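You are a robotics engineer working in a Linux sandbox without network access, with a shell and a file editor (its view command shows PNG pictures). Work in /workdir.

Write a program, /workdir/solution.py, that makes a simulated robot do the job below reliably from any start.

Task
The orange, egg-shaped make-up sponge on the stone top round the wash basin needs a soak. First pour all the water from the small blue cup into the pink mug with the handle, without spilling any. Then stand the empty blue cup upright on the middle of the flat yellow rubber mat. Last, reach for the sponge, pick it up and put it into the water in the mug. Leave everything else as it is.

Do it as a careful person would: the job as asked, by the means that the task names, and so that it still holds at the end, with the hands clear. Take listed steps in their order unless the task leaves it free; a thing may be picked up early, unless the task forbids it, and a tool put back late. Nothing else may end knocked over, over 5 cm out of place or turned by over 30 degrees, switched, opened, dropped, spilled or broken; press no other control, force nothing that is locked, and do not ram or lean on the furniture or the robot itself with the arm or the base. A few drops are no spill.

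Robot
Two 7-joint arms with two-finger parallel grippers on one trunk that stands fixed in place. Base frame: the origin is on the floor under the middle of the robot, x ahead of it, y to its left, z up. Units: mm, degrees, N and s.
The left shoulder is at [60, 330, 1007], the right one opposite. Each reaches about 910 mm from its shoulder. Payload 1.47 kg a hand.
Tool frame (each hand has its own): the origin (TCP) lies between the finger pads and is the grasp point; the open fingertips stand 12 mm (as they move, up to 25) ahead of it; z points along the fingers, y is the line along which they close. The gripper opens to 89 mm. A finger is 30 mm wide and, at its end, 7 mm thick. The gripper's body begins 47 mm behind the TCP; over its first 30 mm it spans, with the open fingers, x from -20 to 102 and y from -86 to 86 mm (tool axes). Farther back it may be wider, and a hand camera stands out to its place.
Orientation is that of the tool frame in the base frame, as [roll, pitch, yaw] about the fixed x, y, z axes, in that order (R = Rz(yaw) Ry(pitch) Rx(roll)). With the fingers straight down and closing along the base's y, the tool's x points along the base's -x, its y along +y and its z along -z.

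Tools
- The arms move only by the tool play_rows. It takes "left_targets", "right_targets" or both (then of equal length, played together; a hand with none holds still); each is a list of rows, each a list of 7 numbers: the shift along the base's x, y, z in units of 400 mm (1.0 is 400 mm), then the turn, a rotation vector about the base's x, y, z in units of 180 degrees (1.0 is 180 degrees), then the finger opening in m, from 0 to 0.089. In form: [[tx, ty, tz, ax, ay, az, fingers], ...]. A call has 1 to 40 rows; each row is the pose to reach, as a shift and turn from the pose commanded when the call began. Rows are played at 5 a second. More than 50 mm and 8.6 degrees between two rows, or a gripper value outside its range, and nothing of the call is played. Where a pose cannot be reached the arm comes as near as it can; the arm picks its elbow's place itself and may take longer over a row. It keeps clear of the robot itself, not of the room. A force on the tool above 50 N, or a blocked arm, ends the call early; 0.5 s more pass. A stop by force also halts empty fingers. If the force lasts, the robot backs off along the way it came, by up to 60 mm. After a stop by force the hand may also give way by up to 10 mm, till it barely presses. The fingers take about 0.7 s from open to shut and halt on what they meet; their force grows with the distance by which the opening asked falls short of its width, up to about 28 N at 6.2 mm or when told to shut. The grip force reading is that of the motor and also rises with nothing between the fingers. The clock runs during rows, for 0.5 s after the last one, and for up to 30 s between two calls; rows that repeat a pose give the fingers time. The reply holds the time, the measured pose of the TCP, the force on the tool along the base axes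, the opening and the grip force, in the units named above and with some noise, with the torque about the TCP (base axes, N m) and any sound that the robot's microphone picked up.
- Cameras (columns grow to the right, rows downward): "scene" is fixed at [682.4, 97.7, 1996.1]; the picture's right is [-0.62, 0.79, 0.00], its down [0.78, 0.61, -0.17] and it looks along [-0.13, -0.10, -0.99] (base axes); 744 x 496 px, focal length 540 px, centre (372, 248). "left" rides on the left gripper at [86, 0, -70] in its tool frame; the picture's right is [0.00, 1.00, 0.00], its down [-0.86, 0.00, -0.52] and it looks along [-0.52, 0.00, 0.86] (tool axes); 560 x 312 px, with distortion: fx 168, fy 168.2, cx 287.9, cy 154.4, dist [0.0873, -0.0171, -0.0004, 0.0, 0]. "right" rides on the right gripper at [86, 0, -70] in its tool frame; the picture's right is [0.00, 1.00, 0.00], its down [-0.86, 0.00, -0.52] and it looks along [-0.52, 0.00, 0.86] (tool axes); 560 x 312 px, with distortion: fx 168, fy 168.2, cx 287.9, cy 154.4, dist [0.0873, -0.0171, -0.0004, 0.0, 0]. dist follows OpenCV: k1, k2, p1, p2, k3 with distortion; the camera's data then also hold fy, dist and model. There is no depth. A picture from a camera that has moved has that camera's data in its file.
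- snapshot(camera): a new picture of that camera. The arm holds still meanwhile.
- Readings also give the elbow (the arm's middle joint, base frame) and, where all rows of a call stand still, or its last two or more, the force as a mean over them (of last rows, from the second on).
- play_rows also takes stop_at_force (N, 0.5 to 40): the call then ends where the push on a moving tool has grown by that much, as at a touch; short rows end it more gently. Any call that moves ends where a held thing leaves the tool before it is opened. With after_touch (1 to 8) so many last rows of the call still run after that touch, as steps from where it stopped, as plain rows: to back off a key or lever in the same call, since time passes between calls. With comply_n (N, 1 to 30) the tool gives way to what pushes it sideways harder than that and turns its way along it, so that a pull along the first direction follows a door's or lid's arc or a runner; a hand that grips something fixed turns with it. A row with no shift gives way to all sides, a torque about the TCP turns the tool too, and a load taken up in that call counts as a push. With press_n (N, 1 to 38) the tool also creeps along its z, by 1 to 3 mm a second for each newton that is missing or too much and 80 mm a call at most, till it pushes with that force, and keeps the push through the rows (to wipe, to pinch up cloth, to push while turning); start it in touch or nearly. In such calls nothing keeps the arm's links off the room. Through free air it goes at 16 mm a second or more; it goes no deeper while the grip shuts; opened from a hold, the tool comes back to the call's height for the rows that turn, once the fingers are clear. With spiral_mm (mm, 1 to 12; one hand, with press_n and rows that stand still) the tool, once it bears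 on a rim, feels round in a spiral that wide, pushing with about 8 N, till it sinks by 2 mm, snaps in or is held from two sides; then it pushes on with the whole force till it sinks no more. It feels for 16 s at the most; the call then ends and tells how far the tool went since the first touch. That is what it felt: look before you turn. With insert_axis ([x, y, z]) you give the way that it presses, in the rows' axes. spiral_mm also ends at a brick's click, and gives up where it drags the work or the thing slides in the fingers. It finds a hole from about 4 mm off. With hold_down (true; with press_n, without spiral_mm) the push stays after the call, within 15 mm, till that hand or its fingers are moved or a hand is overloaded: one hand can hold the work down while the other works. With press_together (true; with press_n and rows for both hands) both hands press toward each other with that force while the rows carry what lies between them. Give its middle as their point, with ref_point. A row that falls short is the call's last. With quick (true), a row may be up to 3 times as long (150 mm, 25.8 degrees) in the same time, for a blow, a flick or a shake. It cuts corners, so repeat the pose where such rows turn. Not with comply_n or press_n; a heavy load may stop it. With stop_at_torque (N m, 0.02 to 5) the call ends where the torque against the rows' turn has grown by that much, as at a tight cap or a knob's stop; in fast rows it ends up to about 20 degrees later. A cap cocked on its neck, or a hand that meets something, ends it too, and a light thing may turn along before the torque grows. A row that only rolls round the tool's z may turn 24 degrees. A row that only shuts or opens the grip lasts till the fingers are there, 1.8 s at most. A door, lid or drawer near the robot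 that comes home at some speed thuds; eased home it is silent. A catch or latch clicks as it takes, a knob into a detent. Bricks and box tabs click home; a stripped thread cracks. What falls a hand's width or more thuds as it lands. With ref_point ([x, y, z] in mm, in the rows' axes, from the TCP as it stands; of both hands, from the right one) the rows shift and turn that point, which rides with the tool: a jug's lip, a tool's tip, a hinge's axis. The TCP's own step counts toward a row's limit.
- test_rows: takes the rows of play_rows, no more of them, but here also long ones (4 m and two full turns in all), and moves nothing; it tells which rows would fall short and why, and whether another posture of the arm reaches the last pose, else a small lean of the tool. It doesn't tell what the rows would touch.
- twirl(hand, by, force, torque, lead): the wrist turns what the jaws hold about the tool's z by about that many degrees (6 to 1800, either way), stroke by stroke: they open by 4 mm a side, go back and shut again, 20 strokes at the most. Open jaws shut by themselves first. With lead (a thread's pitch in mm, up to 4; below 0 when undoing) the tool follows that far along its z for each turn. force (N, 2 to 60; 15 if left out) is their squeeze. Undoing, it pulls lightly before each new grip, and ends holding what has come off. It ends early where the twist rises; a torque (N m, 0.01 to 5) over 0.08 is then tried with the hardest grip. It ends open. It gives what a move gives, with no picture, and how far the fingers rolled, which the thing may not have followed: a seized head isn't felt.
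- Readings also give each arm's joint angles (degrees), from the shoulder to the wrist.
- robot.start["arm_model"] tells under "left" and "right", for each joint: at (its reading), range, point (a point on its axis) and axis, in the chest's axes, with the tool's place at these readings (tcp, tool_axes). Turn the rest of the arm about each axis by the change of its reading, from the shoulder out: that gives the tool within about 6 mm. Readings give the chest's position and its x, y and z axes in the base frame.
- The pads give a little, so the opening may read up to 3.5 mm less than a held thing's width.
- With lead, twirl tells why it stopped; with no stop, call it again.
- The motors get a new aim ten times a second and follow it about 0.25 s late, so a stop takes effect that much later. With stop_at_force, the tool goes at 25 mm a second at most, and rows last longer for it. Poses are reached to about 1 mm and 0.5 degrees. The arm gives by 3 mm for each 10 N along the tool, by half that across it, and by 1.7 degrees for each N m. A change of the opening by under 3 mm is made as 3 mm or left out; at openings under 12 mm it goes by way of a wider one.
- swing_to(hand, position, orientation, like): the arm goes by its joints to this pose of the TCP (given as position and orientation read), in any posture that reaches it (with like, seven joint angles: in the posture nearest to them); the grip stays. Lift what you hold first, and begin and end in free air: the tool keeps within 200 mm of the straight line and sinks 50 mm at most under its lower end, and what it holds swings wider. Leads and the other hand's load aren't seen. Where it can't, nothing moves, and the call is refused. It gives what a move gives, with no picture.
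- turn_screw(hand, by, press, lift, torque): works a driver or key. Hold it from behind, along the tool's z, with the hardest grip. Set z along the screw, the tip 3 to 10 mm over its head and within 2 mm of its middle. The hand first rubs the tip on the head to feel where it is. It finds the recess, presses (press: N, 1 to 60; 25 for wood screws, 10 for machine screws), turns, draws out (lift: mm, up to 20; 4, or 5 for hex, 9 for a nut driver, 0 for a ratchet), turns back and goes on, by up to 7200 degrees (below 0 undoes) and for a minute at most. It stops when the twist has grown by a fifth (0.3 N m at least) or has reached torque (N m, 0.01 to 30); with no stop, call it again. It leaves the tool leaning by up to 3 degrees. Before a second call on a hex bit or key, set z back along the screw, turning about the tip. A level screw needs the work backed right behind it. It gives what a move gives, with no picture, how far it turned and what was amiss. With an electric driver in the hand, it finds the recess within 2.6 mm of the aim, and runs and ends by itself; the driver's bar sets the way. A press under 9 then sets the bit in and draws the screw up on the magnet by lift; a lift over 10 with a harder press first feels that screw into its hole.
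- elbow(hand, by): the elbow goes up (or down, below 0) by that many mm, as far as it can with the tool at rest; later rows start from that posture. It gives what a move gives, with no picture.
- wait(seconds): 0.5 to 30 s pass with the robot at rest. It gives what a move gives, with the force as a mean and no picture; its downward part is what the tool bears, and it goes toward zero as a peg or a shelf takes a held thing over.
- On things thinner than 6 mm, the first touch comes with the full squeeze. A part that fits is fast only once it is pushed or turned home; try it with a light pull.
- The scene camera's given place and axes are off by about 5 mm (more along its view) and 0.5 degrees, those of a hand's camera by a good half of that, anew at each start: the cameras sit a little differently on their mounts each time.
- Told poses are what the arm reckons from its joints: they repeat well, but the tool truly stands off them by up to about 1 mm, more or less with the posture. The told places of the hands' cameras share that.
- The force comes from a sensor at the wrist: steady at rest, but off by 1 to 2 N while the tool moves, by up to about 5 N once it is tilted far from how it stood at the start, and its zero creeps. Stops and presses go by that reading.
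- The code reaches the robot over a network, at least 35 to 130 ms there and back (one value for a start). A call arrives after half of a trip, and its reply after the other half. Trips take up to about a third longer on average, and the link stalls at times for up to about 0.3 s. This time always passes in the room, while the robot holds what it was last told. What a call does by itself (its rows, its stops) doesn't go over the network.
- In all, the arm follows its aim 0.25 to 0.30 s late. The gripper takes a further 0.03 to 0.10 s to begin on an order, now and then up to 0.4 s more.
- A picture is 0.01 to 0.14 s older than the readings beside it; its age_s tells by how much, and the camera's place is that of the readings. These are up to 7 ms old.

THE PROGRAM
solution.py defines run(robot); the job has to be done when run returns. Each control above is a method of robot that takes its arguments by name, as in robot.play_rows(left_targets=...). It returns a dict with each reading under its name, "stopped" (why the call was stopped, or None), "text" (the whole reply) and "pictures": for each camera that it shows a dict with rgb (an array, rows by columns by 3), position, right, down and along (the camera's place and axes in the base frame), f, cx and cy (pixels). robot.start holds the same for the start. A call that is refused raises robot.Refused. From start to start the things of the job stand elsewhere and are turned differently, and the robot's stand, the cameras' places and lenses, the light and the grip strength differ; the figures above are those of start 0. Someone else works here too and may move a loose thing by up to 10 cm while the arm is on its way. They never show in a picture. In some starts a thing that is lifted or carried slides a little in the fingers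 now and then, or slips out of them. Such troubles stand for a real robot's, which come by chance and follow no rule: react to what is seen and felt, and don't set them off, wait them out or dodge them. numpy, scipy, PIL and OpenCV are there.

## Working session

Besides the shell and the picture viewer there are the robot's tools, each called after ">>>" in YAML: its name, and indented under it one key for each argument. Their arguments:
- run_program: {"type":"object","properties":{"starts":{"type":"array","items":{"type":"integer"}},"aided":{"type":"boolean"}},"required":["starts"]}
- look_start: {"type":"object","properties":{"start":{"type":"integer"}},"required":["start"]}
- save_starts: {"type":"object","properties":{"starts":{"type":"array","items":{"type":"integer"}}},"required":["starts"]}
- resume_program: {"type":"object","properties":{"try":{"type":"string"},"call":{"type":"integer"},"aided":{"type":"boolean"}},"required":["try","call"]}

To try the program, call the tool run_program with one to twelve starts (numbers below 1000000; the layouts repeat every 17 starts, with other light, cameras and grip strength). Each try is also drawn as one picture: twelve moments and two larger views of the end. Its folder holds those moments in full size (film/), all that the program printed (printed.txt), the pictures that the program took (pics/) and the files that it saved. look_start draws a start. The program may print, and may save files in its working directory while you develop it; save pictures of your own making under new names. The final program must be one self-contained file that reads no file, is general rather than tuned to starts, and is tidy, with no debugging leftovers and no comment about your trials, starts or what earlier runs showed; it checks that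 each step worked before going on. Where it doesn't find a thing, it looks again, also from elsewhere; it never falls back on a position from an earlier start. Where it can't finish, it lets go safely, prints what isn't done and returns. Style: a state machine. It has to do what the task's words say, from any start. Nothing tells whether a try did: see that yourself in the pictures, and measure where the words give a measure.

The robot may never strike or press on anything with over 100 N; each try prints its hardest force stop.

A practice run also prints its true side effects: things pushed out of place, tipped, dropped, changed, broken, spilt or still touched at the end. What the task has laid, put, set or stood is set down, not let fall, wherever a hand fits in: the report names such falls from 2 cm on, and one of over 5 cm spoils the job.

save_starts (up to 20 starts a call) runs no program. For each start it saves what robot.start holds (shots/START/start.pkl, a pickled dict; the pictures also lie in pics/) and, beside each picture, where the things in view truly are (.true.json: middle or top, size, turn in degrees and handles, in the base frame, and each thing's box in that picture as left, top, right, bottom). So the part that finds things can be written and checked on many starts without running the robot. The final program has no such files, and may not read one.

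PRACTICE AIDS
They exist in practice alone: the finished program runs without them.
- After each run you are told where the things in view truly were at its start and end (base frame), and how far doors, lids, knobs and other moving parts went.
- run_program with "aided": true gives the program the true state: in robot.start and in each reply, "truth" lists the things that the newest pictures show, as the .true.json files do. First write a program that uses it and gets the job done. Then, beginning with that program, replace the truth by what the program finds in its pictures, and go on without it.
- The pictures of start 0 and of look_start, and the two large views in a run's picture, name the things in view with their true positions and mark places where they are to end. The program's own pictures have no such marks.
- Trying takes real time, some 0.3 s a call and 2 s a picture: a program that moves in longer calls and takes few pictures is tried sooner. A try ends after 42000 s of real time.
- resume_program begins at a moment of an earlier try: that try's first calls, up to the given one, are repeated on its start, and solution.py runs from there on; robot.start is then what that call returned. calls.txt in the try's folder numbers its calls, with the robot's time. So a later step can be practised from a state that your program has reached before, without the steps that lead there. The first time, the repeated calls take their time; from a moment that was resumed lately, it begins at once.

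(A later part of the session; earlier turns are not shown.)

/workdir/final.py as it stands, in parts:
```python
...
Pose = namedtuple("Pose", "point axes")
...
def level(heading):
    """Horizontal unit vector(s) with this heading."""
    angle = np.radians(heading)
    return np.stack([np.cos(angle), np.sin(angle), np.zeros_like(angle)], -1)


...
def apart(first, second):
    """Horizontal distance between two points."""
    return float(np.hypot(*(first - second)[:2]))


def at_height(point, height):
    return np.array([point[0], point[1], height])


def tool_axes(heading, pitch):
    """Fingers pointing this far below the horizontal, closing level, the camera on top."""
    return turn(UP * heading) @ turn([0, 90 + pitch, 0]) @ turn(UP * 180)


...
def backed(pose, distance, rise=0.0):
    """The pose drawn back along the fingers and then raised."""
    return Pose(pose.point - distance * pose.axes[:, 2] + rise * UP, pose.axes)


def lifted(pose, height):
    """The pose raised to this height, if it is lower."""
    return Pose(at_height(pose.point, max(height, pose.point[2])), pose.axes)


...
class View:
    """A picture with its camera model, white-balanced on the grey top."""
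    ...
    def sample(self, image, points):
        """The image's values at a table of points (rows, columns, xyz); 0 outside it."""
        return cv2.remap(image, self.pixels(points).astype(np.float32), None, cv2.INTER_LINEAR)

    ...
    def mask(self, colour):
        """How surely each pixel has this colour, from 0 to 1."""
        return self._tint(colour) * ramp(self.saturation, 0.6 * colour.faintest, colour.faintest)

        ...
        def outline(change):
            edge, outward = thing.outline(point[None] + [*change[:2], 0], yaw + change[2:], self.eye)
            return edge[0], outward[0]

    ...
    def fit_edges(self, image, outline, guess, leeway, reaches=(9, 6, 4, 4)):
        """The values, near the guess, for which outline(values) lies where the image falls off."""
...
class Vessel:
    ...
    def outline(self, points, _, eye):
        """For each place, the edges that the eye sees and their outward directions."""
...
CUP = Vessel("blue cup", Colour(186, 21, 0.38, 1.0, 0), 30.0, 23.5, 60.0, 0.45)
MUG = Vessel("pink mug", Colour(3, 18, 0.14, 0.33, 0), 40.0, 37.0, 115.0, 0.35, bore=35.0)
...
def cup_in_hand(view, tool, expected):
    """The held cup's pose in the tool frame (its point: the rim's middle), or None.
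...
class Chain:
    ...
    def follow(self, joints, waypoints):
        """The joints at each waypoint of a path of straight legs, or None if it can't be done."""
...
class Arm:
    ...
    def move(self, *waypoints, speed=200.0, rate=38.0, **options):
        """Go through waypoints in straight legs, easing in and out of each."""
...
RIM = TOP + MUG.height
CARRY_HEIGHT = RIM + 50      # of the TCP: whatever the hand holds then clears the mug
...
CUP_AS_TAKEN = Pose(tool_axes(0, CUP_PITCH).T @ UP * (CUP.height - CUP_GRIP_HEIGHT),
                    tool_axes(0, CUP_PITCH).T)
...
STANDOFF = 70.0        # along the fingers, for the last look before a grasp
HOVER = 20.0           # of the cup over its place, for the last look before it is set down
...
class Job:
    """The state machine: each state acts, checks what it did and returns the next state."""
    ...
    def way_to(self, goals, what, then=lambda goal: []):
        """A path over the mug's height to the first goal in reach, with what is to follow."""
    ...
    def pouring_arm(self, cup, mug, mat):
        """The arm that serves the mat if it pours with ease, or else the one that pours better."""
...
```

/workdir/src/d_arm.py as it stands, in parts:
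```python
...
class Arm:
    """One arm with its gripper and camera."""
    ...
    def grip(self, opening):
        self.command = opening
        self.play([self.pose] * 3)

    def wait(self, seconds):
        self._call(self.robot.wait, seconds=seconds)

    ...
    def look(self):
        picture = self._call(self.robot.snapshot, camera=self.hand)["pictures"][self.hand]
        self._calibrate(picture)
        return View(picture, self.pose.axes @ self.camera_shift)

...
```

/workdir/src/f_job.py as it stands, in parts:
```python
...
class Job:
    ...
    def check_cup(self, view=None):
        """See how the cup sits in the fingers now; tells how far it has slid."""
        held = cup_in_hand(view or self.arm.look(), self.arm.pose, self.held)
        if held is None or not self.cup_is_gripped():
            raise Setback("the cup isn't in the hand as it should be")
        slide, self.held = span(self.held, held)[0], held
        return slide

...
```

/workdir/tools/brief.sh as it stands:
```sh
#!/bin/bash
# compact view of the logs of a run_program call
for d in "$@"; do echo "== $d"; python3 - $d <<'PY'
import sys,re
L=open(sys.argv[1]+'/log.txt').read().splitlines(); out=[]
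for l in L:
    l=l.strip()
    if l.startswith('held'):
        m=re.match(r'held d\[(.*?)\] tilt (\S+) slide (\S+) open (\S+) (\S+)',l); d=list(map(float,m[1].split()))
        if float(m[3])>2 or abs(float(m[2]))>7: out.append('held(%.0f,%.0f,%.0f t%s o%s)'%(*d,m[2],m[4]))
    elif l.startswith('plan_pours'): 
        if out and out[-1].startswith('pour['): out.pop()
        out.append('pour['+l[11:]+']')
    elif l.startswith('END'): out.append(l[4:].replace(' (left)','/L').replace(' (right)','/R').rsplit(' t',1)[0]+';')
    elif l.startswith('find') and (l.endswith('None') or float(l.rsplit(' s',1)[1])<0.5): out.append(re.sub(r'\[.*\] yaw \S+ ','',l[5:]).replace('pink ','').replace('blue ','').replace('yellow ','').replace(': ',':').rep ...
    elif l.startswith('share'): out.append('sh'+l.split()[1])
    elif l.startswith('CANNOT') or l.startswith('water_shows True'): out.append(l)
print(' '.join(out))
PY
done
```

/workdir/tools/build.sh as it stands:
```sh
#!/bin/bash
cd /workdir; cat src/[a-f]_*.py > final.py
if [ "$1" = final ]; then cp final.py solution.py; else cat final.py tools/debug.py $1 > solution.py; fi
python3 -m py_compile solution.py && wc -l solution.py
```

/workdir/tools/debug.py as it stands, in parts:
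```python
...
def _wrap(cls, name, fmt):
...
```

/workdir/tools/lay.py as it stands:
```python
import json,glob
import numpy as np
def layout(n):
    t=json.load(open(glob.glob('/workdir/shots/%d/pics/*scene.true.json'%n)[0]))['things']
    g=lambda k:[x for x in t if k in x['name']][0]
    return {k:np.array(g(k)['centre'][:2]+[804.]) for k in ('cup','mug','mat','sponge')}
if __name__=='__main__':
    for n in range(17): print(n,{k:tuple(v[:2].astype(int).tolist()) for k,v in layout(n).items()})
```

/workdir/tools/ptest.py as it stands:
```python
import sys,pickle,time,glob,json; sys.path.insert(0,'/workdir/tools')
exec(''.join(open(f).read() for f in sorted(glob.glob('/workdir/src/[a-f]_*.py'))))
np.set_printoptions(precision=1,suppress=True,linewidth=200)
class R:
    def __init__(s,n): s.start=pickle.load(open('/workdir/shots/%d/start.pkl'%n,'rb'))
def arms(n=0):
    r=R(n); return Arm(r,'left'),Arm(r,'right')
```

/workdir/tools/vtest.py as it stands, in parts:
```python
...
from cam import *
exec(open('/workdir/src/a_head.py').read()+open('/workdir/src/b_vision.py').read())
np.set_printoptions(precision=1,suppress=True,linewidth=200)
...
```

```bash
cd /workdir && cat > tools/sub.py <<'E'
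def sub(f,a,b):
    f='/workdir/src/'+{'a':'a_head','b':'b_vision','c':'c_hand_vision','d':'d_arm','e':'e_plan','f':'f_job'}[f]+'.py'
    s=open(f).read(); assert s.count(a)==1,(f,a,s.count(a)); open(f,'w').write(s.replace(a,b))
E
python3 - <<'E'
import sys; sys.path.insert(0,'tools')
from sub import sub
sub('b','''            edge, outward = thing.outline(point[None] + [*change[:2], 0], yaw + change[2:], self.eye)
''','''            shifted = point[None] + [*change[:2], 0]
            edge, outward = thing.outline(shifted, yaw + change[2:], self.eye)
''')
sub('b','''        return np.all(np.abs(level(place.yaw + np.array([0, 90])) @ (point - place.point)) < self.size / 2)
''','''        sides = level(place.yaw + np.array([0, 90]))
        return np.all(np.abs(sides @ (point - place.point)) < self.size / 2)
''')
sub('c','''    shift = view.fit_edges(-brightness, lambda shift: (edge - shift, outward), guess, 20, (3, 2.5, 2.5))
''','''    shift = view.fit_edges(-brightness, lambda shift: (edge - shift, outward), guess, 20,
                           reaches=(3, 2.5, 2.5))
''')
sub('c','''                           (16, 12, 8, 4, 4))
    inside, outside = view.sample(view.mask(CUP.colour), outline(point)[0] + [[[-3]], [[3]]] * outward)
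''','''                           reaches=(16, 12, 8, 4, 4))
    inside, outside = (view.sample(view.mask(CUP.colour), [outline(point)[0] + offset * outward])
                       for offset in (-3, 3))
''')
sub('d','''        low, high = np.minimum(self.limits[0], joints - 0.01), np.maximum(self.limits[1], joints + 0.01)
''','''        low = np.minimum(self.limits[0], joints - 0.01)
        high = np.maximum(self.limits[1], joints + 0.01)
''')
sub('d','''    def first_path(self, paths, what):
        """The first of these paths that the arm can follow from where it is."""
        for path in paths:
            if self.chain.follow(self.joints, path) is not None:
''','''    def can_follow(self, path):
        return self.chain.follow(self.joints, path) is not None

    def first_path(self, paths, what):
        """The first of these paths that the arm can follow from where it is."""
        for path in paths:
            if self.can_follow(path):
''')
sub('f','''        if thing is MUG:
            place = place._replace(yaw=before.yaw if apart(place.point, before.point) < 25 else None)
        self.places[thing] = place
        return apart(place.point, before.point)
''','''        distance = apart(place.point, before.point)
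        if thing is MUG:
            place = place._replace(yaw=before.yaw if distance < 25 else None)
        self.places[thing] = place
        return distance
''')
sub('f','''        goals = [lifted(Pose(here.point + shift * inward, here.axes), height) for shift in (0, 40, -40, 90)]
        reached = [goal for goal in goals if self.arm.chain.follow(self.arm.joints, [goal]) is not None]
        self.arm.move((reached or goals)[0])
''','''        goals = [lifted(Pose(here.point + shift * inward, here.axes), height)
                 for shift in (0, 40, -40, 90)]
        self.arm.move(next((goal for goal in goals if self.arm.can_follow([goal])), goals[0]))
''')
sub('f','''        return [Pose(at_height(point + axes @ [ahead, aside, 0], CARRY_HEIGHT), axes @ self.held.axes.T)
                for axes in turns]
''','''        return [Pose(at_height(point + axes @ [ahead, aside, 0], CARRY_HEIGHT),
                     axes @ self.held.axes.T) for axes in turns]
''')
sub('f','''        mouths = [Pose(at_height(mug, RIM), tool_axes(heading, 90 - lean)) for lean in range(0, 50, 5)]
        return [backed(mouth, 70) for mouth in mouths]
''','''        return [backed(Pose(at_height(mug, RIM), tool_axes(heading, pitch)), STANDOFF)
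                for pitch in range(90, 40, -5)]
''')
sub('f','''            *way, _, _ = self.way_to([backed(goal, 0, HOVER) for goal in goals], "the cup's place",
                                     lambda goal: [backed(goal, 0, -HOVER), backed(goal, 80, -HOVER)])
''','''            *way, _, _ = self.way_to([backed(goal, 0, HOVER) for goal in goals], "the cup's place",
                                     lambda goal: [backed(goal, back, -HOVER) for back in (0, 80)])
''')
E
cat >> tools/debug.py <<'E'
_wrap(Job, "inspect", lambda s, a, k, r: "   MOVED %s %.0f" % (a[0].name, r) if r > 26 else None)
_wrap(Job, "is_still_there", lambda s, a, k, r: None if r else "   MOVED? %s" % a[0].name)
E
sed -i "s/elif l.startswith('CANNOT') or/elif l.startswith('CANNOT') or l.startswith('MOVED') or/" tools/brief.sh
awk 'length>100{print FILENAME":"FNR": "$0}' src/*.py; tools/build.sh; python3 -m pyflakes final.py 2>&1 | head; cat > /tmp/t.py <<'E'
exec(open('/workdir/tools/ptest.py').read())
from lay import layout
job=Job(R(0))
for n in (0,1,3):
    L=layout(n); t=time.time(); print(n,job.pouring_arm(L['cup'],L['mug'],L['mat']).hand, round(time.time()-t,1))
v=View(R(0).start['pictures']['right']); print(cup_in_hand(v,job.right.pose,CUP_AS_TAKEN))
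E
python3 /tmp/t.py
```

```text
1167 solution.py
python3.13: No module named pyflakes
0 right 4.1
1 right 4.3
3 right 1.6
None
```

>>> run_program:
  starts: [2000,2001,2002,2003,2004,2005,2006,2007,2008,2009,2010,2011]

```text
start 2000: the program ran to its end; ended at 106 s after 67 calls; force stops 0; side effects: none; picture: runs/020_start2000/film.png
truly, at the start (base frame, mm): dosing cup middle [569.0, -180.0, 834.0], turned -106.0 degrees; pink tooth mug middle [547.0, -6.0, 862.0], turned -7.0 degrees; silicone soap mat middle [574.0, -403.0, 806.0], turned -94.0 degrees; make-up sponge middle [868.0, 356.0, 821.0]
truly, at the end (base frame, mm): dosing cup middle [568.0, -404.0, 838.0], turned -131.0 degrees; pink tooth mug middle [547.0, -6.0, 862.0], turned -7.0 degrees; silicone soap mat middle [574.0, -403.0, 806.0], turned -94.0 degrees; make-up sponge middle [525.0, -14.0, 829.0]; face mask sachet middle [572.0, -578.0, 878.0], turned 180.0 degrees; face mask sachet middle [575.0, -587.0, 879.0], turned 180.0 degrees; serum cap middle [665.0, -560.0, 937.0], turned -65.0 degrees; face towel middle [675.0, -454.0, 1428.0], its own corners [[567.0, -542.0, 1338.0], [788.0, -380.0, 1352.0], [778.0, -376.0, 1303.0], [567.0, -535.0, 1317.0]], 9% lying open
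truly, parts that move: vanity left door turns from 0 (shut) to 100 (open) degrees: 0 at the start, 0 to 0 on the way, 0 at the end; basin tap lever turns from 0 (shut) to 25 (open) degrees: -0 at the start, -0 to -0 on the way, -0 at the end; flush lever turns from 0 (shut) to 35 (open) degrees: -0 at the start, -0 to -0 on the way, -0 at the end
done: pour the water into the mug
done: stand the cup on the mat
done: put the sponge into the mug

start 2001: the program ran to its end; ended at 153 s after 90 calls; force stops 0; side effects: none; picture: runs/020_start2001/film.png
truly, at the start (base frame, mm): dosing cup middle [564.0, -111.0, 834.0], turned -59.0 degrees; pink tooth mug middle [572.0, 290.0, 862.0], turned -143.0 degrees; silicone soap mat middle [590.0, -300.0, 806.0], turned -90.0 degrees; make-up sponge middle [706.0, 287.0, 821.0]; face towel middle [675.0, -354.0, 1428.0], its own corners [[567.0, -442.0, 1338.0], [788.0, -280.0, 1352.0], [778.0, -276.0, 1303.0], [567.0, -435.0, 1317.0]], 9% lying open
truly, at the end (base frame, mm): dosing cup middle [584.0, -299.0, 838.0], turned -96.0 degrees; pink tooth mug middle [572.0, 290.0, 862.0], turned -143.0 degrees; silicone soap mat middle [590.0, -300.0, 806.0], turned -90.0 degrees; make-up sponge middle [586.0, 301.0, 827.0]; switch box cover middle [685.0, -454.0, 1219.0], turned to -0.0 degrees (shut 0.0, open 120.0); face mask sachet middle [572.0, -478.0, 878.0], turned 180.0 degrees; face mask sachet middle [575.0, -487.0, 879.0], turned 180.0 degrees; serum cap middle [665.0, -460.0, 937.0], turned -65.0 degrees; serum bottle middle [665.0, -460.0, 871.0], turned -65.0 degrees; hair oil cap middle [732.0, -473.0, 954.0], turned -80.0 degrees; face towel middle [675.0, -354.0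, 1428.0], its own corners [[567.0, -442.0, 1338.0], [788.0, -280.0, 1352.0], [778.0, -276.0, 1303.0], [567.0, -435.0, 1317.0]], 9% lying open; heat lamp plug middle [790.0, -488.0, 1081.0], turned 180.0 degrees; eye drop box middle [710.0, -427.0, 835.0], turned -65.0 degrees
truly, parts that move: switch box cover turns from 0 (shut) to 120 (open) degrees: -0 at the start, -0 to -0 on the way, -0 at the end; vanity left door turns from 0 (shut) to 100 (open) degrees: 0 at the start, 0 to 0 on the way, 0 at the end; basin tap lever turns from 0 (shut) to 25 (open) degrees: -0 at the start, -0 to -0 on the way, -0 at the end
done: pour the water into the mug
done: stand the cup on the mat
done: put the sponge into the mug

start 2002: the program ran to its end; ended at 148 s after 95 calls; force stops 0; side effects: none; picture: runs/020_start2002/film.png
truly, at the start (base frame, mm): dosing cup middle [559.0, -73.0, 834.0], turned 25.0 degrees; pink tooth mug middle [714.0, 194.0, 862.0], turned 122.0 degrees; silicone soap mat middle [590.0, -400.0, 806.0], turned -90.0 degrees; make-up sponge middle [761.0, 352.0, 821.0]
truly, at the end (base frame, mm): dosing cup middle [588.0, -398.0, 838.0], turned -10.0 degrees; pink tooth mug middle [714.0, 194.0, 862.0], turned 122.0 degrees; silicone soap mat middle [590.0, -400.0, 806.0], turned -90.0 degrees; make-up sponge middle [731.0, 183.0, 830.0]; switch box cover middle [685.0, -554.0, 1219.0], turned to -0.0 degrees (shut 0.0, open 120.0); face mask sachet middle [572.0, -578.0, 878.0], turned -180.0 degrees; face mask sachet middle [575.0, -587.0, 879.0], turned -180.0 degrees; serum cap middle [665.0, -560.0, 937.0], turned -65.0 degrees; face towel middle [675.0, -454.0, 1428.0], its own corners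 [[567.0, -542.0, 1338.0], [788.0, -380.0, 1352.0], [778.0, -376.0, 1303.0], [567.0, -535.0, 1317.0]], 9% lying open
truly, parts that move: switch box cover turns from 0 (shut) to 120 (open) degrees: -0 at the start, -0 to -0 on the way, -0 at the end; vanity left door turns from 0 (shut) to 100 (open) degrees: 0 at the start, 0 to 0 on the way, 0 at the end; basin tap lever turns from 0 (shut) to 25 (open) degrees: -0 at the start, -0 to -0 on the way, -0 at the end
done: pour the water into the mug
done: stand the cup on the mat
done: put the sponge into the mug

start 2003: the program ran to its end; ended at 131 s after 85 calls; force stops 0; side effects: none; picture: runs/020_start2003/film.png
truly, at the start (base frame, mm): dosing cup middle [579.0, -199.0, 834.0], turned 140.0 degrees; pink tooth mug middle [562.0, 103.0, 862.0], turned 73.0 degrees; silicone soap mat middle [590.0, -350.0, 806.0], turned -90.0 degrees; make-up sponge middle [722.0, 326.0, 821.0]; face towel middle [675.0, -404.0, 1428.0], its own corners [[567.0, -492.0, 1338.0], [788.0, -330.0, 1352.0], [778.0, -326.0, 1303.0], [567.0, -485.0, 1317.0]], 9% lying open
truly, at the end (base frame, mm): dosing cup middle [588.0, -352.0, 838.0], turned 124.0 degrees; pink tooth mug middle [562.0, 103.0, 862.0], turned 73.0 degrees; silicone soap mat middle [590.0, -350.0, 806.0], turned -90.0 degrees; make-up sponge middle [558.0, 89.0, 831.0]; face mask sachet middle [572.0, -528.0, 878.0], turned 180.0 degrees; face mask sachet middle [575.0, -537.0, 879.0], turned 180.0 degrees; serum cap middle [665.0, -510.0, 937.0], turned -65.0 degrees; serum bottle middle [665.0, -510.0, 871.0], turned -65.0 degrees; face towel middle [675.0, -404.0, 1428.0], its own corners [[567.0, -492.0,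 1338.0], [788.0, -330.0, 1352.0], [778.0, -326.0, 1303.0], [567.0, -485.0, 1317.0]], 9% lying open; hair oil cap middle [732.0, -523.0, 954.0], turned -80.0 degrees
truly, parts that move: switch box cover turns from 0 (shut) to 120 (open) degrees: -0 at the start, -0 to -0 on the way, -0 at the end
done: pour the water into the mug
done: stand the cup on the mat
done: put the sponge into the mug

start 2004: the program ran to its end; ended at 128 s after 82 calls; force stops 0; side effects: none; picture: runs/020_start2004/film.png
truly, at the start (base frame, mm): dosing cup middle [571.0, -172.0, 834.0], turned -106.0 degrees; pink tooth mug middle [594.0, 224.0, 862.0], turned 71.0 degrees; silicone soap mat middle [576.0, -410.0, 806.0], turned 175.0 degrees; make-up sponge middle [733.0, 286.0, 821.0]
truly, at the end (base frame, mm): dosing cup middle [563.0, -405.0, 838.0], turned -117.0 degrees; pink tooth mug middle [594.0, 223.0, 862.0], turned 71.0 degrees; silicone soap mat middle [576.0, -410.0, 806.0], turned 175.0 degrees; make-up sponge middle [583.0, 197.0, 828.0]; face mask sachet middle [572.0, -578.0, 878.0], turned 180.0 degrees; face mask sachet middle [575.0, -587.0, 879.0], turned 180.0 degrees; serum cap middle [665.0, -560.0, 937.0], turned -65.0 degrees
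truly, parts that move: switch box cover turns from 0 (shut) to 120 (open) degrees: -0 at the start, -0 to -0 on the way, -0 at the end; vanity left door turns from 0 (shut) to 100 (open) degrees: 0 at the start, 0 to 0 on the way, 0 at the end; basin tap lever turns from 0 (shut) to 25 (open) degrees: -0 at the start, -0 to -0 on the way, -0 at the end
done: pour the water into the mug
done: stand the cup on the mat
done: put the sponge into the mug

start 2005: the program ran to its end; ended at 104 s after 67 calls; force stops 0; side effects: none; picture: runs/020_start2005/film.png
truly, at the start (base frame, mm): dosing cup middle [572.0, 11.0, 834.0], turned 61.0 degrees; pink tooth mug middle [559.0, 175.0, 862.0], turned -166.0 degrees; silicone soap mat middle [590.0, -300.0, 806.0], turned -90.0 degrees; make-up sponge middle [702.0, 318.0, 821.0]; face towel middle [675.0, -354.0, 1428.0], its own corners [[567.0, -442.0, 1338.0], [788.0, -280.0, 1352.0], [778.0, -276.0, 1303.0], [567.0, -435.0, 1317.0]], 9% lying open
truly, at the end (base frame, mm): dosing cup middle [588.0, -300.0, 838.0], turned 31.0 degrees; pink tooth mug middle [559.0, 175.0, 862.0], turned -166.0 degrees; silicone soap mat middle [590.0, -300.0, 806.0], turned -90.0 degrees; make-up sponge middle [580.0, 174.0, 830.0]; face mask sachet middle [572.0, -478.0, 878.0], turned 180.0 degrees; face mask sachet middle [575.0, -487.0, 879.0], turned 180.0 degrees; serum cap middle [665.0, -460.0, 937.0], turned -65.0 degrees; serum bottle middle [665.0, -460.0, 871.0], turned -65.0 degrees; face towel middle [675.0, -354.0, 1428.0], its own corners [[567.0, -442.0, 1338.0], [788.0, -280.0, 1352.0], [778.0, -276.0, 1303.0], [567.0, -435.0, 1317.0]], 9% lying open; eye drop box middle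 [710.0, -427.0, 835.0], turned -65.0 degrees
truly, parts that move: vanity left door turns from 0 (shut) to 100 (open) degrees: 0 at the start, 0 to 0 on the way, 0 at the end; basin tap lever turns from 0 (shut) to 25 (open) degrees: -0 at the start, -0 to -0 on the way, -0 at the end
done: pour the water into the mug
done: stand the cup on the mat
done: put the sponge into the mug

start 2006: the program ran to its end; ended at 111 s after 67 calls; force stops 0; side effects: none; picture: runs/020_start2006/film.png
truly, at the start (base frame, mm): dosing cup middle [566.0, -34.0, 834.0], turned -104.0 degrees; pink tooth mug middle [579.0, 220.0, 862.0], turned 135.0 degrees; silicone soap mat middle [637.0, -341.0, 806.0], turned 90.0 degrees; make-up sponge middle [697.0, 348.0, 821.0]
truly, at the end (base frame, mm): dosing cup middle [636.0, -343.0, 838.0], turned -143.0 degrees; pink tooth mug middle [579.0, 220.0, 862.0], turned 135.0 degrees; silicone soap mat middle [637.0, -341.0, 806.0], turned 90.0 degrees; make-up sponge middle [597.0, 214.0, 831.0]; switch box cover middle [685.0, -504.0, 1219.0], turned to -0.0 degrees (shut 0.0, open 120.0); face mask sachet middle [572.0, -528.0, 878.0], turned 180.0 degrees; face mask sachet middle [575.0, -537.0, 879.0], turned 180.0 degrees; serum cap middle [665.0, -510.0, 937.0], turned -65.0 degrees; serum bottle middle [665.0, -510.0, 871.0], turned -65.0 degrees; face towel middle [675.0, -404.0, 1428.0], its own corners [[567.0, -492.0, 1338.0], [788.0, -330.0, 1352.0], [778.0, -326.0, 1303.0], [567.0, -485.0, 1317.0]], 9% lying open; hair oil cap middle [732.0, -523.0, 954.0], turned -80.0 degrees
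truly, parts that move: switch box cover turns from 0 (shut) to 120 (open) degrees: -0 at the start, -0 to -0 on the way, -0 at the end; vanity left door turns from 0 (shut) to 100 (open) degrees: 0 at the start, 0 to 0 on the way, 0 at the end; basin tap lever turns from 0 (shut) to 25 (open) degrees: -0 at the start, -0 to -0 on the way, -0 at the end
done: pour the water into the mug
done: stand the cup on the mat
done: put the sponge into the mug

start 2007: the program ran to its end; ended at 149 s after 91 calls; force stops 0; side effects: none; picture: runs/020_start2007/film.png
truly, at the start (base frame, mm): dosing cup middle [566.0, -88.0, 834.0], turned -179.0 degrees; pink tooth mug middle [671.0, 195.0, 862.0], turned -124.0 degrees; silicone soap mat middle [590.0, -400.0, 806.0], turned -90.0 degrees; make-up sponge middle [860.0, 277.0, 821.0]
truly, at the end (base frame, mm): dosing cup middle [588.0, -401.0, 838.0], turned 138.0 degrees; pink tooth mug middle [671.0, 195.0, 862.0], turned -124.0 degrees; silicone soap mat middle [590.0, -400.0, 806.0], turned -90.0 degrees; make-up sponge middle [681.0, 204.0, 830.0]; face mask sachet middle [572.0, -578.0, 878.0], turned 180.0 degrees; face mask sachet middle [575.0, -587.0, 879.0], turned 180.0 degrees; serum cap middle [665.0, -560.0, 937.0], turned -65.0 degrees; face towel middle [675.0, -454.0, 1428.0], its own corners [[567.0, -542.0, 1338.0], [788.0, -380.0, 1352.0], [778.0, -376.0, 1303.0], [567.0, -535.0, 1317.0]], 9% lying open
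truly, parts that move: switch box cover turns from 0 (shut) to 120 (open) degrees: -0 at the start, -0 to -0 on the way, -0 at the end; vanity left door turns from 0 (shut) to 100 (open) degrees: 0 at the start, 0 to 0 on the way, 0 at the end; basin tap lever turns from 0 (shut) to 25 (open) degrees: -0 at the start, -0 to -0 on the way, -0 at the end
pour: it found no way there; nothing moved
done: pour the water into the mug
done: stand the cup on the mat
done: put the sponge into the mug

start 2008: the program ran to its end; ended at 144 s after 88 calls; force stops 0; side effects: none; picture: runs/020_start2008/film.png
truly, at the start (base frame, mm): dosing cup middle [565.0, -3.0, 834.0], turned -40.0 degrees; pink tooth mug middle [630.0, 340.0, 862.0], turned -180.0 degrees; silicone soap mat middle [590.0, -350.0, 806.0], turned -90.0 degrees; make-up sponge middle [780.0, 393.0, 821.0]
truly, at the end (base frame, mm): dosing cup middle [587.0, -348.0, 838.0], turned -74.0 degrees; pink tooth mug middle [631.0, 340.0, 862.0], turned -180.0 degrees; silicone soap mat middle [590.0, -350.0, 806.0], turned -90.0 degrees; make-up sponge middle [646.0, 347.0, 828.0]; face mask sachet middle [572.0, -528.0, 878.0], turned 180.0 degrees; face towel middle [675.0, -404.0, 1428.0], its own corners [[567.0, -492.0, 1338.0], [788.0, -330.0, 1352.0], [778.0, -326.0, 1303.0], [567.0, -485.0, 1317.0]], 9% lying open
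truly, parts that move: switch box cover turns from 0 (shut) to 120 (open) degrees: -0 at the start, -0 to -0 on the way, -0 at the end; vanity left door turns from 0 (shut) to 100 (open) degrees: 0 at the start, 0 to 0 on the way, 0 at the end; basin tap lever turns from 0 (shut) to 25 (open) degrees: -0 at the start, -0 to -0 on the way, -0 at the end; shampoo pump slides from 0 (shut) to 14 (open) mm: -0 at the start, -0 to -0 on the way, -0 at the end
done: pour the water into the mug
done: stand the cup on the mat
done: put the sponge into the mug

start 2009: the program ran to its end; ended at 109 s after 67 calls; force stops 0; side effects: none; picture: runs/020_start2009/film.png
truly, at the start (base frame, mm): dosing cup middle [727.0, -378.0, 834.0], turned 81.0 degrees; pink tooth mug middle [551.0, -92.0, 862.0], turned 76.0 degrees; silicone soap mat middle [590.0, -400.0, 806.0], turned -90.0 degrees; make-up sponge middle [780.0, 348.0, 821.0]
truly, at the end (base frame, mm): dosing cup middle [585.0, -400.0, 838.0], turned 77.0 degrees; pink tooth mug middle [551.0, -92.0, 862.0], turned 76.0 degrees; silicone soap mat middle [590.0, -400.0, 806.0], turned -90.0 degrees; make-up sponge middle [544.0, -115.0, 828.0]; face mask sachet middle [572.0, -578.0, 878.0], turned 180.0 degrees; face mask sachet middle [575.0, -587.0, 879.0], turned 180.0 degrees; serum cap middle [665.0, -560.0, 937.0], turned -65.0 degrees; face towel middle [675.0, -454.0, 1428.0], its own corners [[567.0, -542.0, 1338.0], [788.0, -380.0, 1352.0], [778.0, -376.0, 1303.0], [567.0, -535.0, 1317.0]], 9% lying open
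truly, parts that move: switch box cover turns from 0 (shut) to 120 (open) degrees: -0 at the start, -0 to -0 on the way, -0 at the end; basin tap lever turns from 0 (shut) to 25 (open) degrees: -0 at the start, -0 to -0 on the way, -0 at the end
done: pour the water into the mug
done: stand the cup on the mat
done: put the sponge into the mug

start 2010: the program ran to its end; ended at 118 s after 74 calls; force stops 0; side effects: none; picture: runs/020_start2010/film.png
truly, at the start (base frame, mm): dosing cup middle [544.0, -209.0, 834.0], turned -27.0 degrees; pink tooth mug middle [558.0, 84.0, 862.0], turned 45.0 degrees; silicone soap mat middle [625.0, -373.0, 806.0], turned 92.0 degrees; make-up sponge middle [847.0, 273.0, 821.0]
truly, at the end (base frame, mm): dosing cup middle [624.0, -370.0, 838.0], turned -43.0 degrees; pink tooth mug middle [558.0, 83.0, 862.0], turned 45.0 degrees; silicone soap mat middle [625.0, -373.0, 806.0], turned 92.0 degrees; make-up sponge middle [555.0, 66.0, 828.0]; face mask sachet middle [572.0, -578.0, 878.0], turned 180.0 degrees; face mask sachet middle [575.0, -587.0, 879.0], turned 180.0 degrees; serum cap middle [665.0, -560.0, 937.0], turned -65.0 degrees; face towel middle [675.0, -454.0, 1428.0], its own corners [[567.0, -542.0, 1338.0], [788.0, -380.0, 1352.0], [778.0, -376.0, 1303.0], [567.0, -535.0, 1317.0]], 9% lying open
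truly, parts that move: switch box cover turns from 0 (shut) to 120 (open) degrees: -0 at the start, -0 to -0 on the way, -0 at the end; vanity right door turns from 0 (shut) to 84 (open) degrees: 0 at the start, 0 to 0 on the way, 0 at the end; basin tap lever turns from 0 (shut) to 25 (open) degrees: -0 at the start, -0 to -0 on the way, -0 at the end
done: pour the water into the mug
done: stand the cup on the mat
done: put the sponge into the mug

start 2011: the program ran to its end; ended at 163 s after 95 calls; force stops 0; side effects: dosing cup tipped; dosing cup was dropped, not set down; picture: runs/020_start2011/film.png
truly, at the start (base frame, mm): dosing cup middle [551.0, -85.0, 834.0], turned 135.0 degrees; pink tooth mug middle [632.0, 190.0, 862.0], turned -164.0 degrees; silicone soap mat middle [594.0, -302.0, 806.0], turned -2.0 degrees; make-up sponge middle [795.0, 294.0, 821.0]
truly, at the end (base frame, mm): dosing cup middle [-143.0, -346.0, 27.0], turned 119.0 degrees; pink tooth mug middle [632.0, 190.0, 862.0], turned -164.0 degrees; silicone soap mat middle [594.0, -302.0, 806.0], turned -2.0 degrees; make-up sponge middle [795.0, 294.0, 821.0]; face mask sachet middle [572.0, -528.0, 878.0], turned 180.0 degrees; serum bottle middle [665.0, -510.0, 871.0], turned -65.0 degrees; face towel middle [675.0, -404.0, 1428.0], its own corners [[567.0, -492.0, 1338.0], [788.0, -330.0, 1352.0], [778.0, -326.0, 1303.0], [567.0, -485.0, 1317.0]], 9% lying open
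truly, parts that move: switch box cover turns from 0 (shut) to 120 (open) degrees: -0 at the start, -0 to -0 on the way, -0 at the end; vanity left door turns from 0 (shut) to 100 (open) degrees: 0 at the start, 0 to 0 on the way, 0 at the end; basin tap lever turns from 0 (shut) to 25 (open) degrees: -0 at the start, -0 to -0 on the way, -0 at the end
pour: stopped (right hand): the held thing left the tool; the commanded pose is now the measured one
take_cup: the right arm can't reach the blue cup
take_cup: the right arm can't reach the blue cup
take_cup: the right arm can't reach the blue cup
take_cup: the right arm can't reach the blue cup
take_cup: the right arm can't reach the blue cup
done: pour the water into the mug
NOT DONE: stand the cup on the mat
NOT DONE: put the sponge into the mug
```

```bash
cd /workdir && tools/brief.sh runs/020_start2011 runs/020_start2004 runs/020_start2007; grep -n -B3 -A22 "plan_pours" runs/020_start2011/log.txt | tail -42 | cut -c1-150; sed -n 14,34p runs/020_start2011/calls.txt | cut -c1-200
```

```text
== runs/020_start2011
begin/R; pour[18: 1.22 h22 -40 -0.3] choose/R; take_cup/R; held(-1,0,4 t2.0 o54.0) pour[44: 0.97 h72 28 0.4] mug-scene:None MOVED? pink mug pour/R; held(-1,0,6 t0.0 o53.2) pour[52: 0.96 h72 28 0.4] mug-scene:None held(-1,-0,12 t0.0 o52.4) recover/R; begin/R; cup-scene:None cup-hand:None choose/R; MOVED blue cup 129 recover/R; begin/R; cup-scene:None cup-hand:None choose/R; MOVED blue cup 127 recover/R; begin/R; cup-scene:None cup-hand:None choose/R; MOVED blue cup 127 recover/R; begin/R; cup-scene:None cup-hand:None choose/R; MOVED blue cup 127 recover/R; begin/R; cup-scene:None cup-hand:None choose/R; MOVED blue cup 129
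== runs/020_start2004
begin/R; pour[36: 1.20 h25 -40 -0.2] choose/R; take_cup/R; held(2,-0,1 t2.0 o56.1) pour[62: 0.90 h76 28 0.3] mug-scene:None MOVED? pink mug pour/R; pour[50: 1.26 h66 28 0.3] mug-scene:None pour/R; held(10,-1,8 t-4.0 o52.5) held(13,-0,12 t-6.0 o51.2) stand_cup/R; sh0.00 choose/L; sh1.00 take_sponge/L; sh1.00 sh1.00 sh0.04 sh0.55 soak/L; choose/L;
== runs/020_start2007
begin/R; pour[[]] choose/L; take_cup/L; pour[47: 1.18 h-41 -28 -0.3] recover/L; stand_cup/L; put_cup_back/L; choose/R; MOVED blue cup 62 take_cup/R; held(-0,0,2 t0.0 o54.8) stand_cup/R; sh0.00 choose/L; sh1.00 take_sponge/L; sh0.96 sh0.03 sh0.51 soak/L; choose/L;
19-   cal right [-1.  -3.3 -0.1]
20-   find blue cup hand: [551.1 -84.2] yaw 0 s0.99
21-   grip 61 -> 60.8 0.0N at [551.8 -83.6 835. ] F[-0.2, 0.3, -0.5]
22-   grip 50 -> 54.8 16.4N at [551.7 -83.5 835. ] F[-0.3, 0.2, -0.4]
23-   held d[-0.9  0.2  0.4] tilt 2.0 slide 1.0 open 54.8 16N
24-   move t24 [551.6 -83.4 859.7] q[ 26  31   1 146   0 -62   0] 
25-   held d[-0.7  0.1  0.2] tilt 2.0 slide 0.3 open 54.8 17N
26-END take_cup (right) t24
27-   move t28 [638.6  68.8 969.2] q[ 32  29   4 116   3 -30  -4] 
28-   find pink mug hand: [649.4 196.3] yaw 0 s0.82
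29-   held d[-0.9  0.2  3.5] tilt 2.0 slide 3.3 open 54.0 16N
30:   plan_pours 44: 0.97 h72 28 0.4
31-   move t32 [654.5 174.6 968.6] q[-11  72  73  82 -49  16 -26] 
32-   find pink mug scene: None
33-   MOVED? pink mug
34-END pour (right) t32
35-   move t35 [641.9  64.7 969. ] q[ 38  29  -5 116  -4 -30   5] 
36-   find pink mug hand: [649.2 196.4] yaw 0 s0.84
37-   held d[-0.7  0.3  6. ] tilt 0.0 slide 2.5 open 53.2 15N
38:   plan_pours 52: 0.96 h72 28 0.4
39-   move t39 [654.6 174.1 965.6] q[-12  75  76  82 -55  19 -22] 
40-   find pink mug scene: None
41-   held d[-0.4  0.3  6.2] tilt -2.0 slide 0.4 open 53.2 15N
42-   held d[-0.9 -0.1 12.4] tilt 0.0 slide 6.2 open 52.4 16N
43-   water_shows False
44-   move t54 [ 654.   174.  1030.8] q[-12  70  80  79 -52  25 -22] 
45-   move t58 [ 479.9   78.4 1021.7] q[ 35   4   4 141 -18 -31  11] 
46-   grip 89 -> 88.8 0.0N at [ 479.9   78.4 1021.7] F[-0.1, 0.3, -0.2]
47-END recover (right) t63
48-END begin (right) t63
49-   find pink mug scene: [644.4 200.7] yaw 0 s0.82
50-   handle 198.0
51-   find yellow mat scene: [ 588.8 -296.8] yaw -2 s0.97
52-   find blue cup scene: None
53-   cal left [ 3.4  0.5 -1.9]
54-   find blue cup hand: None
55-   cal right [-0.5 -3.4 -0.4]
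56-   find blue cup hand: [920.2 450.5] yaw 0 s0.71
57-END choose (right) t74
58-   cal right [-0.3 -3.2 -0.2]
59-   find blue cup hand: [797.4 488.6] yaw 0 s0.52
60-   MOVED blue cup 129
14 23.9 s snapshot
15 27.8 s play_rows
16 27.9 s snapshot
17 28.1 s snapshot
18 31.9 s play_rows
19 32.0 s test_rows
20 32.1 s snapshot
21 34.8 s play_rows
22 34.9 s snapshot
23 35.0 s snapshot
24 39.2 s play_rows
25 39.3 s test_rows
26 39.4 s snapshot
27 39.6 s snapshot
28 44.9 s play_rows
29 47.5 s wait
30 52.7 s play_rows
31 52.8 s snapshot
32 54.1 s play_rows
33 56.5 s swing_to
34 58.1 s wait
```

View /workdir/runs/020_start2011/film.png

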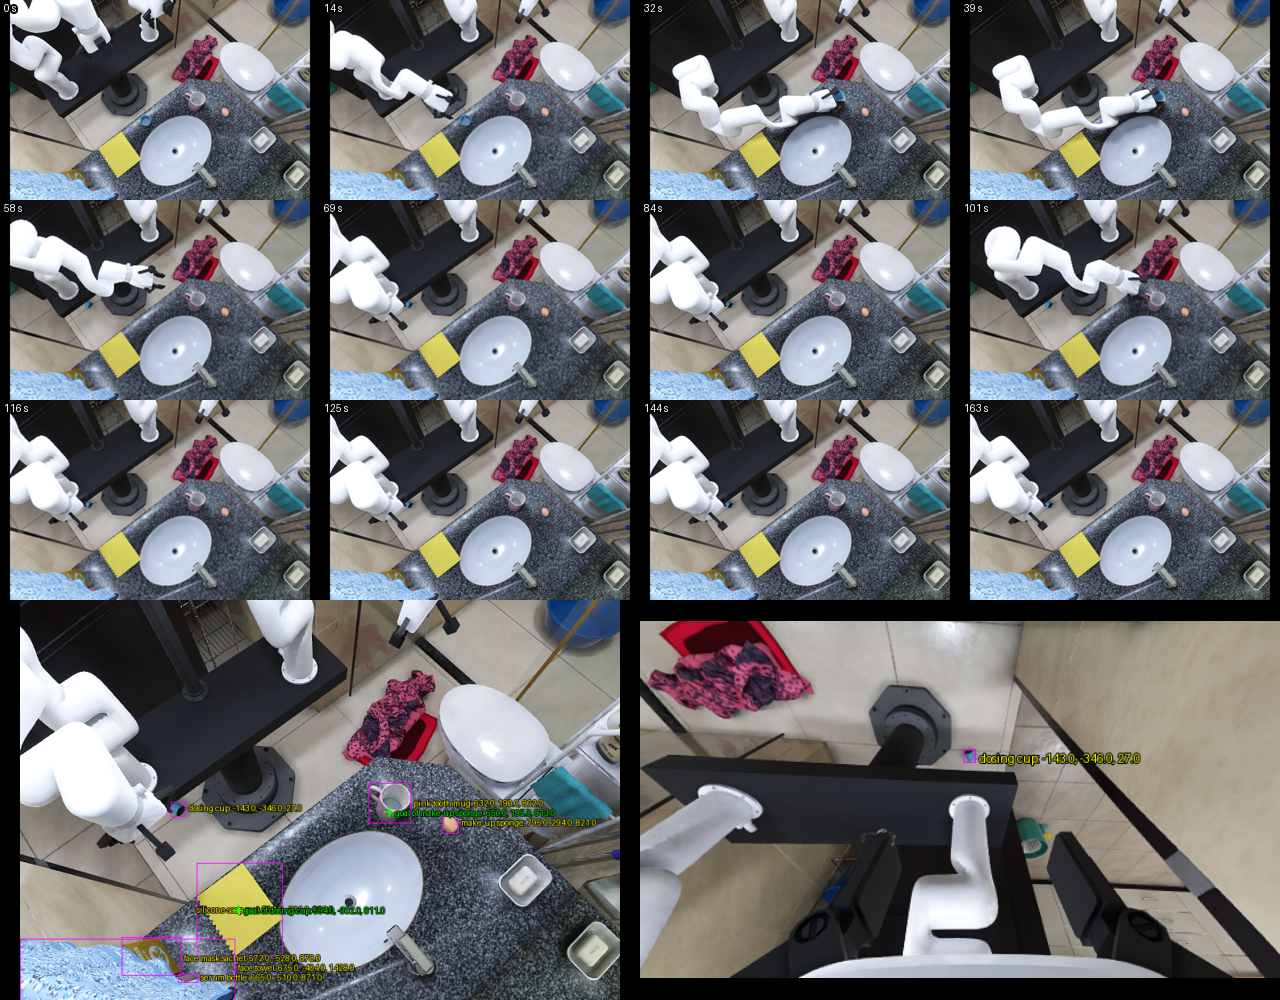

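```bash
cd /workdir && cat > tools/slides.py <<'E'
import sys,re
for d in sys.argv[1:]:
    out=[]
    for l in open(d+'/log.txt'):
        l=l.strip()
        m=re.match(r'held d\[(.*?)\] tilt (\S+) slide (\S+) open (\S+) (\d+)N',l)
        if m:
            v=list(map(float,m[1].split())); out.append('%.0f,%.0f/%.1f/%s'%(v[0],v[2],float(m[4]),m[5]))
        elif l.startswith('water'): out.insert(-1,'P')
        elif l.startswith('grip 61'): out.append('|')
    print(d.split('start')[1],' '.join(out).replace('-0,','0,').replace('-0/','0/'))
E
python3 tools/slides.py runs/017_* runs/020_*
```

```text
1000 | -1,1/57.3/19 0,0/57.3/18 0,1/57.3/18 0,1/57.3/18 P 2,5/56.2/18 2,5/56.2/18 2,4/56.2/18
1001 | 0,0/57.1/27 1,-1/57.1/27 0,-4/57.6/28 1,-4/57.6/28 P 2,-2/57.1/27 4,-1/55.6/23 3,-1/55.6/24 4,-2/55.6/24 4,-3/55.3/16
1002 | 1,-1/56.2/21 1,-1/56.2/22 0,-1/56.2/22 0,-1/56.2/21 P 1,-1/56.2/20 2,-1/56.2/20 1,-2/55.9/17
1003 | 0,0/56.3/16 0,0/56.3/17 0,1/56.3/16 0,0/55.7/16 P 0,1/55.7/14 4,2/53.6/17 4,2/53.6/16
1004 | -1,1/55.6/20 -1,0/55.6/20 -1,0/55.6/20 0,1/55.6/20 P 0,1/55.6/20 0,1/55.6/20 -1,1/55.6/19 | 0,0/56.4/21 0,2/56.4/20 1,1/56.4/20 1,0/56.4/20
1005 | 0,0/55.9/17 0,0/55.9/17 0,0/55.9/17 0,0/55.9/17 P 0,0/55.9/17 0,0/55.9/17 0,0/55.9/16 | -1,1/54.7/18 -1,1/54.7/19 -1,1/54.7/19 0,0/54.7/18
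1006 | 0,0/56.8/22 0,0/56.8/22 0,0/56.8/22 0,0/56.8/21 P 3,2/54.5/16 3,1/54.5/16 3,1/54.5/16
1007 | 2,0/56.1/20 1,0/56.1/19 1,-1/56.1/20 1,-1/56.1/19 P 2,-1/56.1/18 2,-1/56.1/19 2,-2/56.1/20
1008 | 0,0/54.8/19 -1,1/54.8/19 -1,0/54.8/18 0,0/54.8/19 P 0,0/54.8/17 1,2/54.1/16 1,2/54.1/16 1,1/54.1/16
1009 | -1,1/56.7/17 -1,1/56.7/17 0,1/56.7/17 -1,1/56.7/16 P -1,1/56.7/16 0,1/56.7/16 -1,-1/56.7/16
1010 | -1,1/56.4/23 -1,1/56.4/23 -1,1/55.6/21 -1,6/53.5/15 0,6/53.5/15 0,7/53.5/15 P 0,6/53.5/14 0,6/53.5/14 0,5/53.5/15
1016 | -1,1/57.2/27 -1,1/57.2/27 -1,0/57.2/27 -1,0/57.2/27 P -1,0/57.2/27 -1,0/57.2/27 -1,1/57.2/27 | 1,1/54.3/18 0,1/54.3/18 1,1/54.3/18 1,-1/54.3/18
2000 | 0,0/56.8/16 0,0/56.8/17 0,0/56.8/17 0,0/56.8/17 P 0,0/56.8/16 0,0/56.8/17 0,-1/56.8/16
2001 | 0,1/56.8/22 1,1/56.8/21 1,0/56.8/22 1,0/56.8/22 P 1,0/56.8/21 1,1/56.8/22 6,7/54.4/16 6,6/54.4/17 | 2,0/56.8/22 2,0/56.8/22 3,0/56.1/17 4,0/55.8/15
2002 | 0,0/55.9/19 0,0/55.9/19 0,0/55.9/19 0,0/55.9/20 P 0,0/55.9/19 0,0/55.9/18 0,0/55.9/19 | 1,0/54.8/19 1,1/54.8/20 2,0/54.8/19 1,-1/54.8/20
2003 | 0,0/57.2/17 0,0/57.2/17 0,0/57.2/16 0,1/57.2/16 0,0/57.2/17 0,0/57.2/17 P 0,0/57.2/16 1,0/57.2/16 0,-1/57.2/16
2004 | 0,0/56.8/17 0,0/56.8/16 2,1/56.1/16 4,1/55.1/16 3,0/55.1/16 P 5,1/54.5/16 10,8/52.5/16 13,12/51.2/26 13,12/51.2/27
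2005 | 0,1/56.3/19 0,1/56.3/20 -1,0/56.3/20 0,1/56.3/19 P 0,0/56.3/19 0,0/56.3/19 0,-1/56.3/18
2006 | 0,2/56.3/27 1,2/56.3/28 0,1/56.3/28 1,1/56.3/27 P 1,1/56.3/27 3,2/54.3/16 3,1/54.3/16
2007 | 0,0/55.7/16 0,1/55.7/16 0,0/55.7/16 0,1/55.7/15 P 1,0/55.7/15 0,0/55.7/14 0,0/55.7/14 | 0,-1/55.7/16 0,-1/55.7/16 0,2/54.8/16 0,0/54.8/16
2008 | 0,-1/56.4/21 0,-1/56.4/21 0,-1/56.4/21 0,-1/56.4/21 P 0,-1/56.4/21 0,0/56.4/21 0,0/56.4/21 | 0,0/54.8/21 1,-1/54.8/21 1,-1/54.8/21 1,-2/54.8/21
2009 | 1,1/56.8/22 1,1/56.8/21 1,0/56.8/22 0,0/56.8/21 P 0,0/56.8/21 1,0/56.8/20 1,-1/56.8/20
2010 | 0,0/56.0/16 -1,0/56.0/16 -1,0/56.0/16 0,0/56.0/16 P 0,0/56.0/15 0,0/56.0/16 0,-2/56.0/15
2011 | -1,0/54.8/16 -1,0/54.8/17 -1,4/54.0/16 -1,6/53.2/15 0,6/53.2/15 P -1,12/52.4/16
```

```bash
cd /workdir && sed -n 1,15p runs/020_start2011/calls.txt | tr '\n' ';'; cat > exp.py <<'E'
def run(robot):
    job = Job.__new__(Job); job.robot = robot
    import pickle
    start = dict(robot.start)
    if "arm_model" not in start: print("no model"); 
    job.arm = arm = Arm(robot, "right"); arm.command = 50.0
    arm.camera_shift = np.array([-1, -3.3, -0.1]); job.held = CUP_AS_TAKEN
    out = []
    def rep(tag):
        job.check_cup(); d = CUP_AS_TAKEN.axes.T @ (job.held.point - CUP_AS_TAKEN.point)
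        out.append("%s t%.0f %.1f,%.1f/%.1f/%.0f" % (tag, arm.readings["time"], d[0], d[2], arm.opening, arm.squeeze))
    try:
        rep("start")
        for i in range(3):
            arm.wait(8); rep("wait")
        p = arm.pose
        for i in range(3):
            arm.move(backed(p, 0, 110), speed=150); rep("up")
            arm.move(p, speed=150); rep("down")
        for i in range(2):
            arm.move(Pose(p.point + [0, -100, 0], p.axes), speed=150); rep("side")
            arm.move(p, speed=150); rep("back")
    except Setback as e: print(e)
    print("; ".join(out))
E
tools/build.sh exp.py
```

```text
1 3.6 s swing_to;2 7.1 s swing_to;3 7.1 s snapshot;4 14.4 s swing_to;5 14.5 s snapshot;6 16.5 s play_rows;7 16.6 s snapshot;8 19.1 s play_rows;9 19.2 s snapshot;10 20.9 s play_rows;11 22.3 s play_rows;12 22.4 s snapshot;13 23.9 s play_rows;14 23.9 s snapshot;15 27.8 s play_rows;1191 solution.py
```

>>> resume_program:
  try: "020_start2011"
  call: 14

```text
start 2011: the program ran to its end; ended at 71 s after 27 calls; force stops 0; side effects: dosing cup is still touched; picture: runs/021_start2011/film.png
truly, at the start (base frame, mm): dosing cup middle [551.0, -85.0, 834.0], turned 135.0 degrees; pink tooth mug middle [632.0, 190.0, 862.0], turned -164.0 degrees; silicone soap mat middle [594.0, -302.0, 806.0], turned -2.0 degrees; make-up sponge middle [795.0, 294.0, 821.0]
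truly, at the end (base frame, mm): dosing cup middle [549.0, -85.0, 872.0], turned 135.0 degrees; pink tooth mug middle [632.0, 190.0, 862.0], turned -164.0 degrees; silicone soap mat middle [594.0, -302.0, 806.0], turned -2.0 degrees; make-up sponge middle [795.0, 294.0, 821.0]; small perfume cap middle [752.0, -442.0, 858.0], turned -70.0 degrees; small perfume bottle middle [752.0, -442.0, 834.0], turned -70.0 degrees; eye drop box middle [710.0, -477.0, 835.0], turned -65.0 degrees; vanity left door middle [523.0, 45.0, 454.0], turned to 0.0 degrees (shut 0.0, open 100.0); round perfume cap middle [828.0, -422.0, 863.0], turned -90.0 degrees; round perfume bottle middle [828.0, -422.0, 835.0], turned -90.0 degrees; serum bottle middle [665.0, -510.0, 871.0], turned -65.0 degrees; basin tap lever middle [989.0, -33.0, 900.0], turned to -0.0 degrees (shut 0.0, open 25.0); face mask sachet middle [572.0, -528.0, 878.0], turned 180.0 degrees; serum cap middle [665.0, -510.0, 937.0], turned -65.0 degrees
truly, parts that move: switch box cover turns from 0 (shut) to 120 (open) degrees: -0 at the start, -0 to -0 on the way, -0 at the end; vanity left door turns from 0 (shut) to 100 (open) degrees: 0 at the start, 0 to 0 on the way, 0 at the end; basin tap lever turns from 0 (shut) to 25 (open) degrees: -0 at the start, -0 to -0 on the way, -0 at the end
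start t24 -0.7,0.0/54.8/16; wait t33 -0.7,0.1/54.8/17; wait t42 -0.7,0.1/54.8/16; wait t50 -0.7,0.1/54.8/16; up t52 -1.4,-0.3/54.8/16; down t54 -0.9,3.6/54.0/16; up t56 -1.3,4.0/54.0/16; down t58 -0.4,6.7/53.2/14; up t60 -0.8,6.4/53.2/14; down t62 -0.7,6.7/53.2/14; side t64 -0.5,5.9/53.2/15; back t66 -0.7,6.9/53.2/15; side t69 0.3,11.7/52.0/16; back t70 0.3,12.3/52.0/16
```

```bash
cd /workdir && cat > exp.py <<'E'
def run(robot):
    job = Job.__new__(Job); job.robot = robot
    job.arm = arm = Arm(robot, "right"); arm.command = 50.0
    arm.camera_shift = np.array([-1, -3.3, -0.1]); job.held = CUP_AS_TAKEN
    out = []
    def rep(tag):
        h = cup_in_hand(arm.look(), arm.pose, job.held)
        if h is None: out.append("%s none %.1f" % (tag, arm.opening)); return
        job.held = h; d = CUP_AS_TAKEN.axes.T @ (job.held.point - CUP_AS_TAKEN.point)
        out.append("%s %.1f,%.1f/%.1f/%.0f" % (tag, d[0], d[2], arm.opening, arm.squeeze))
    try:
        arm.grip(38); rep("start")
        p = arm.pose; o = arm.opening
        for i in range(24):
            arm.move(Pose(p.point + [0, -100 * ((i + 1) % 2), 0], p.axes), speed=150)
            if abs(arm.opening - o) > 0.2 or i == 23: rep(str(100 * i + 100)); o = arm.opening
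    except Setback as e: print(i, e)
    print("; ".join(out))
E
tools/build.sh exp.py
```

```text
1185 solution.py
```

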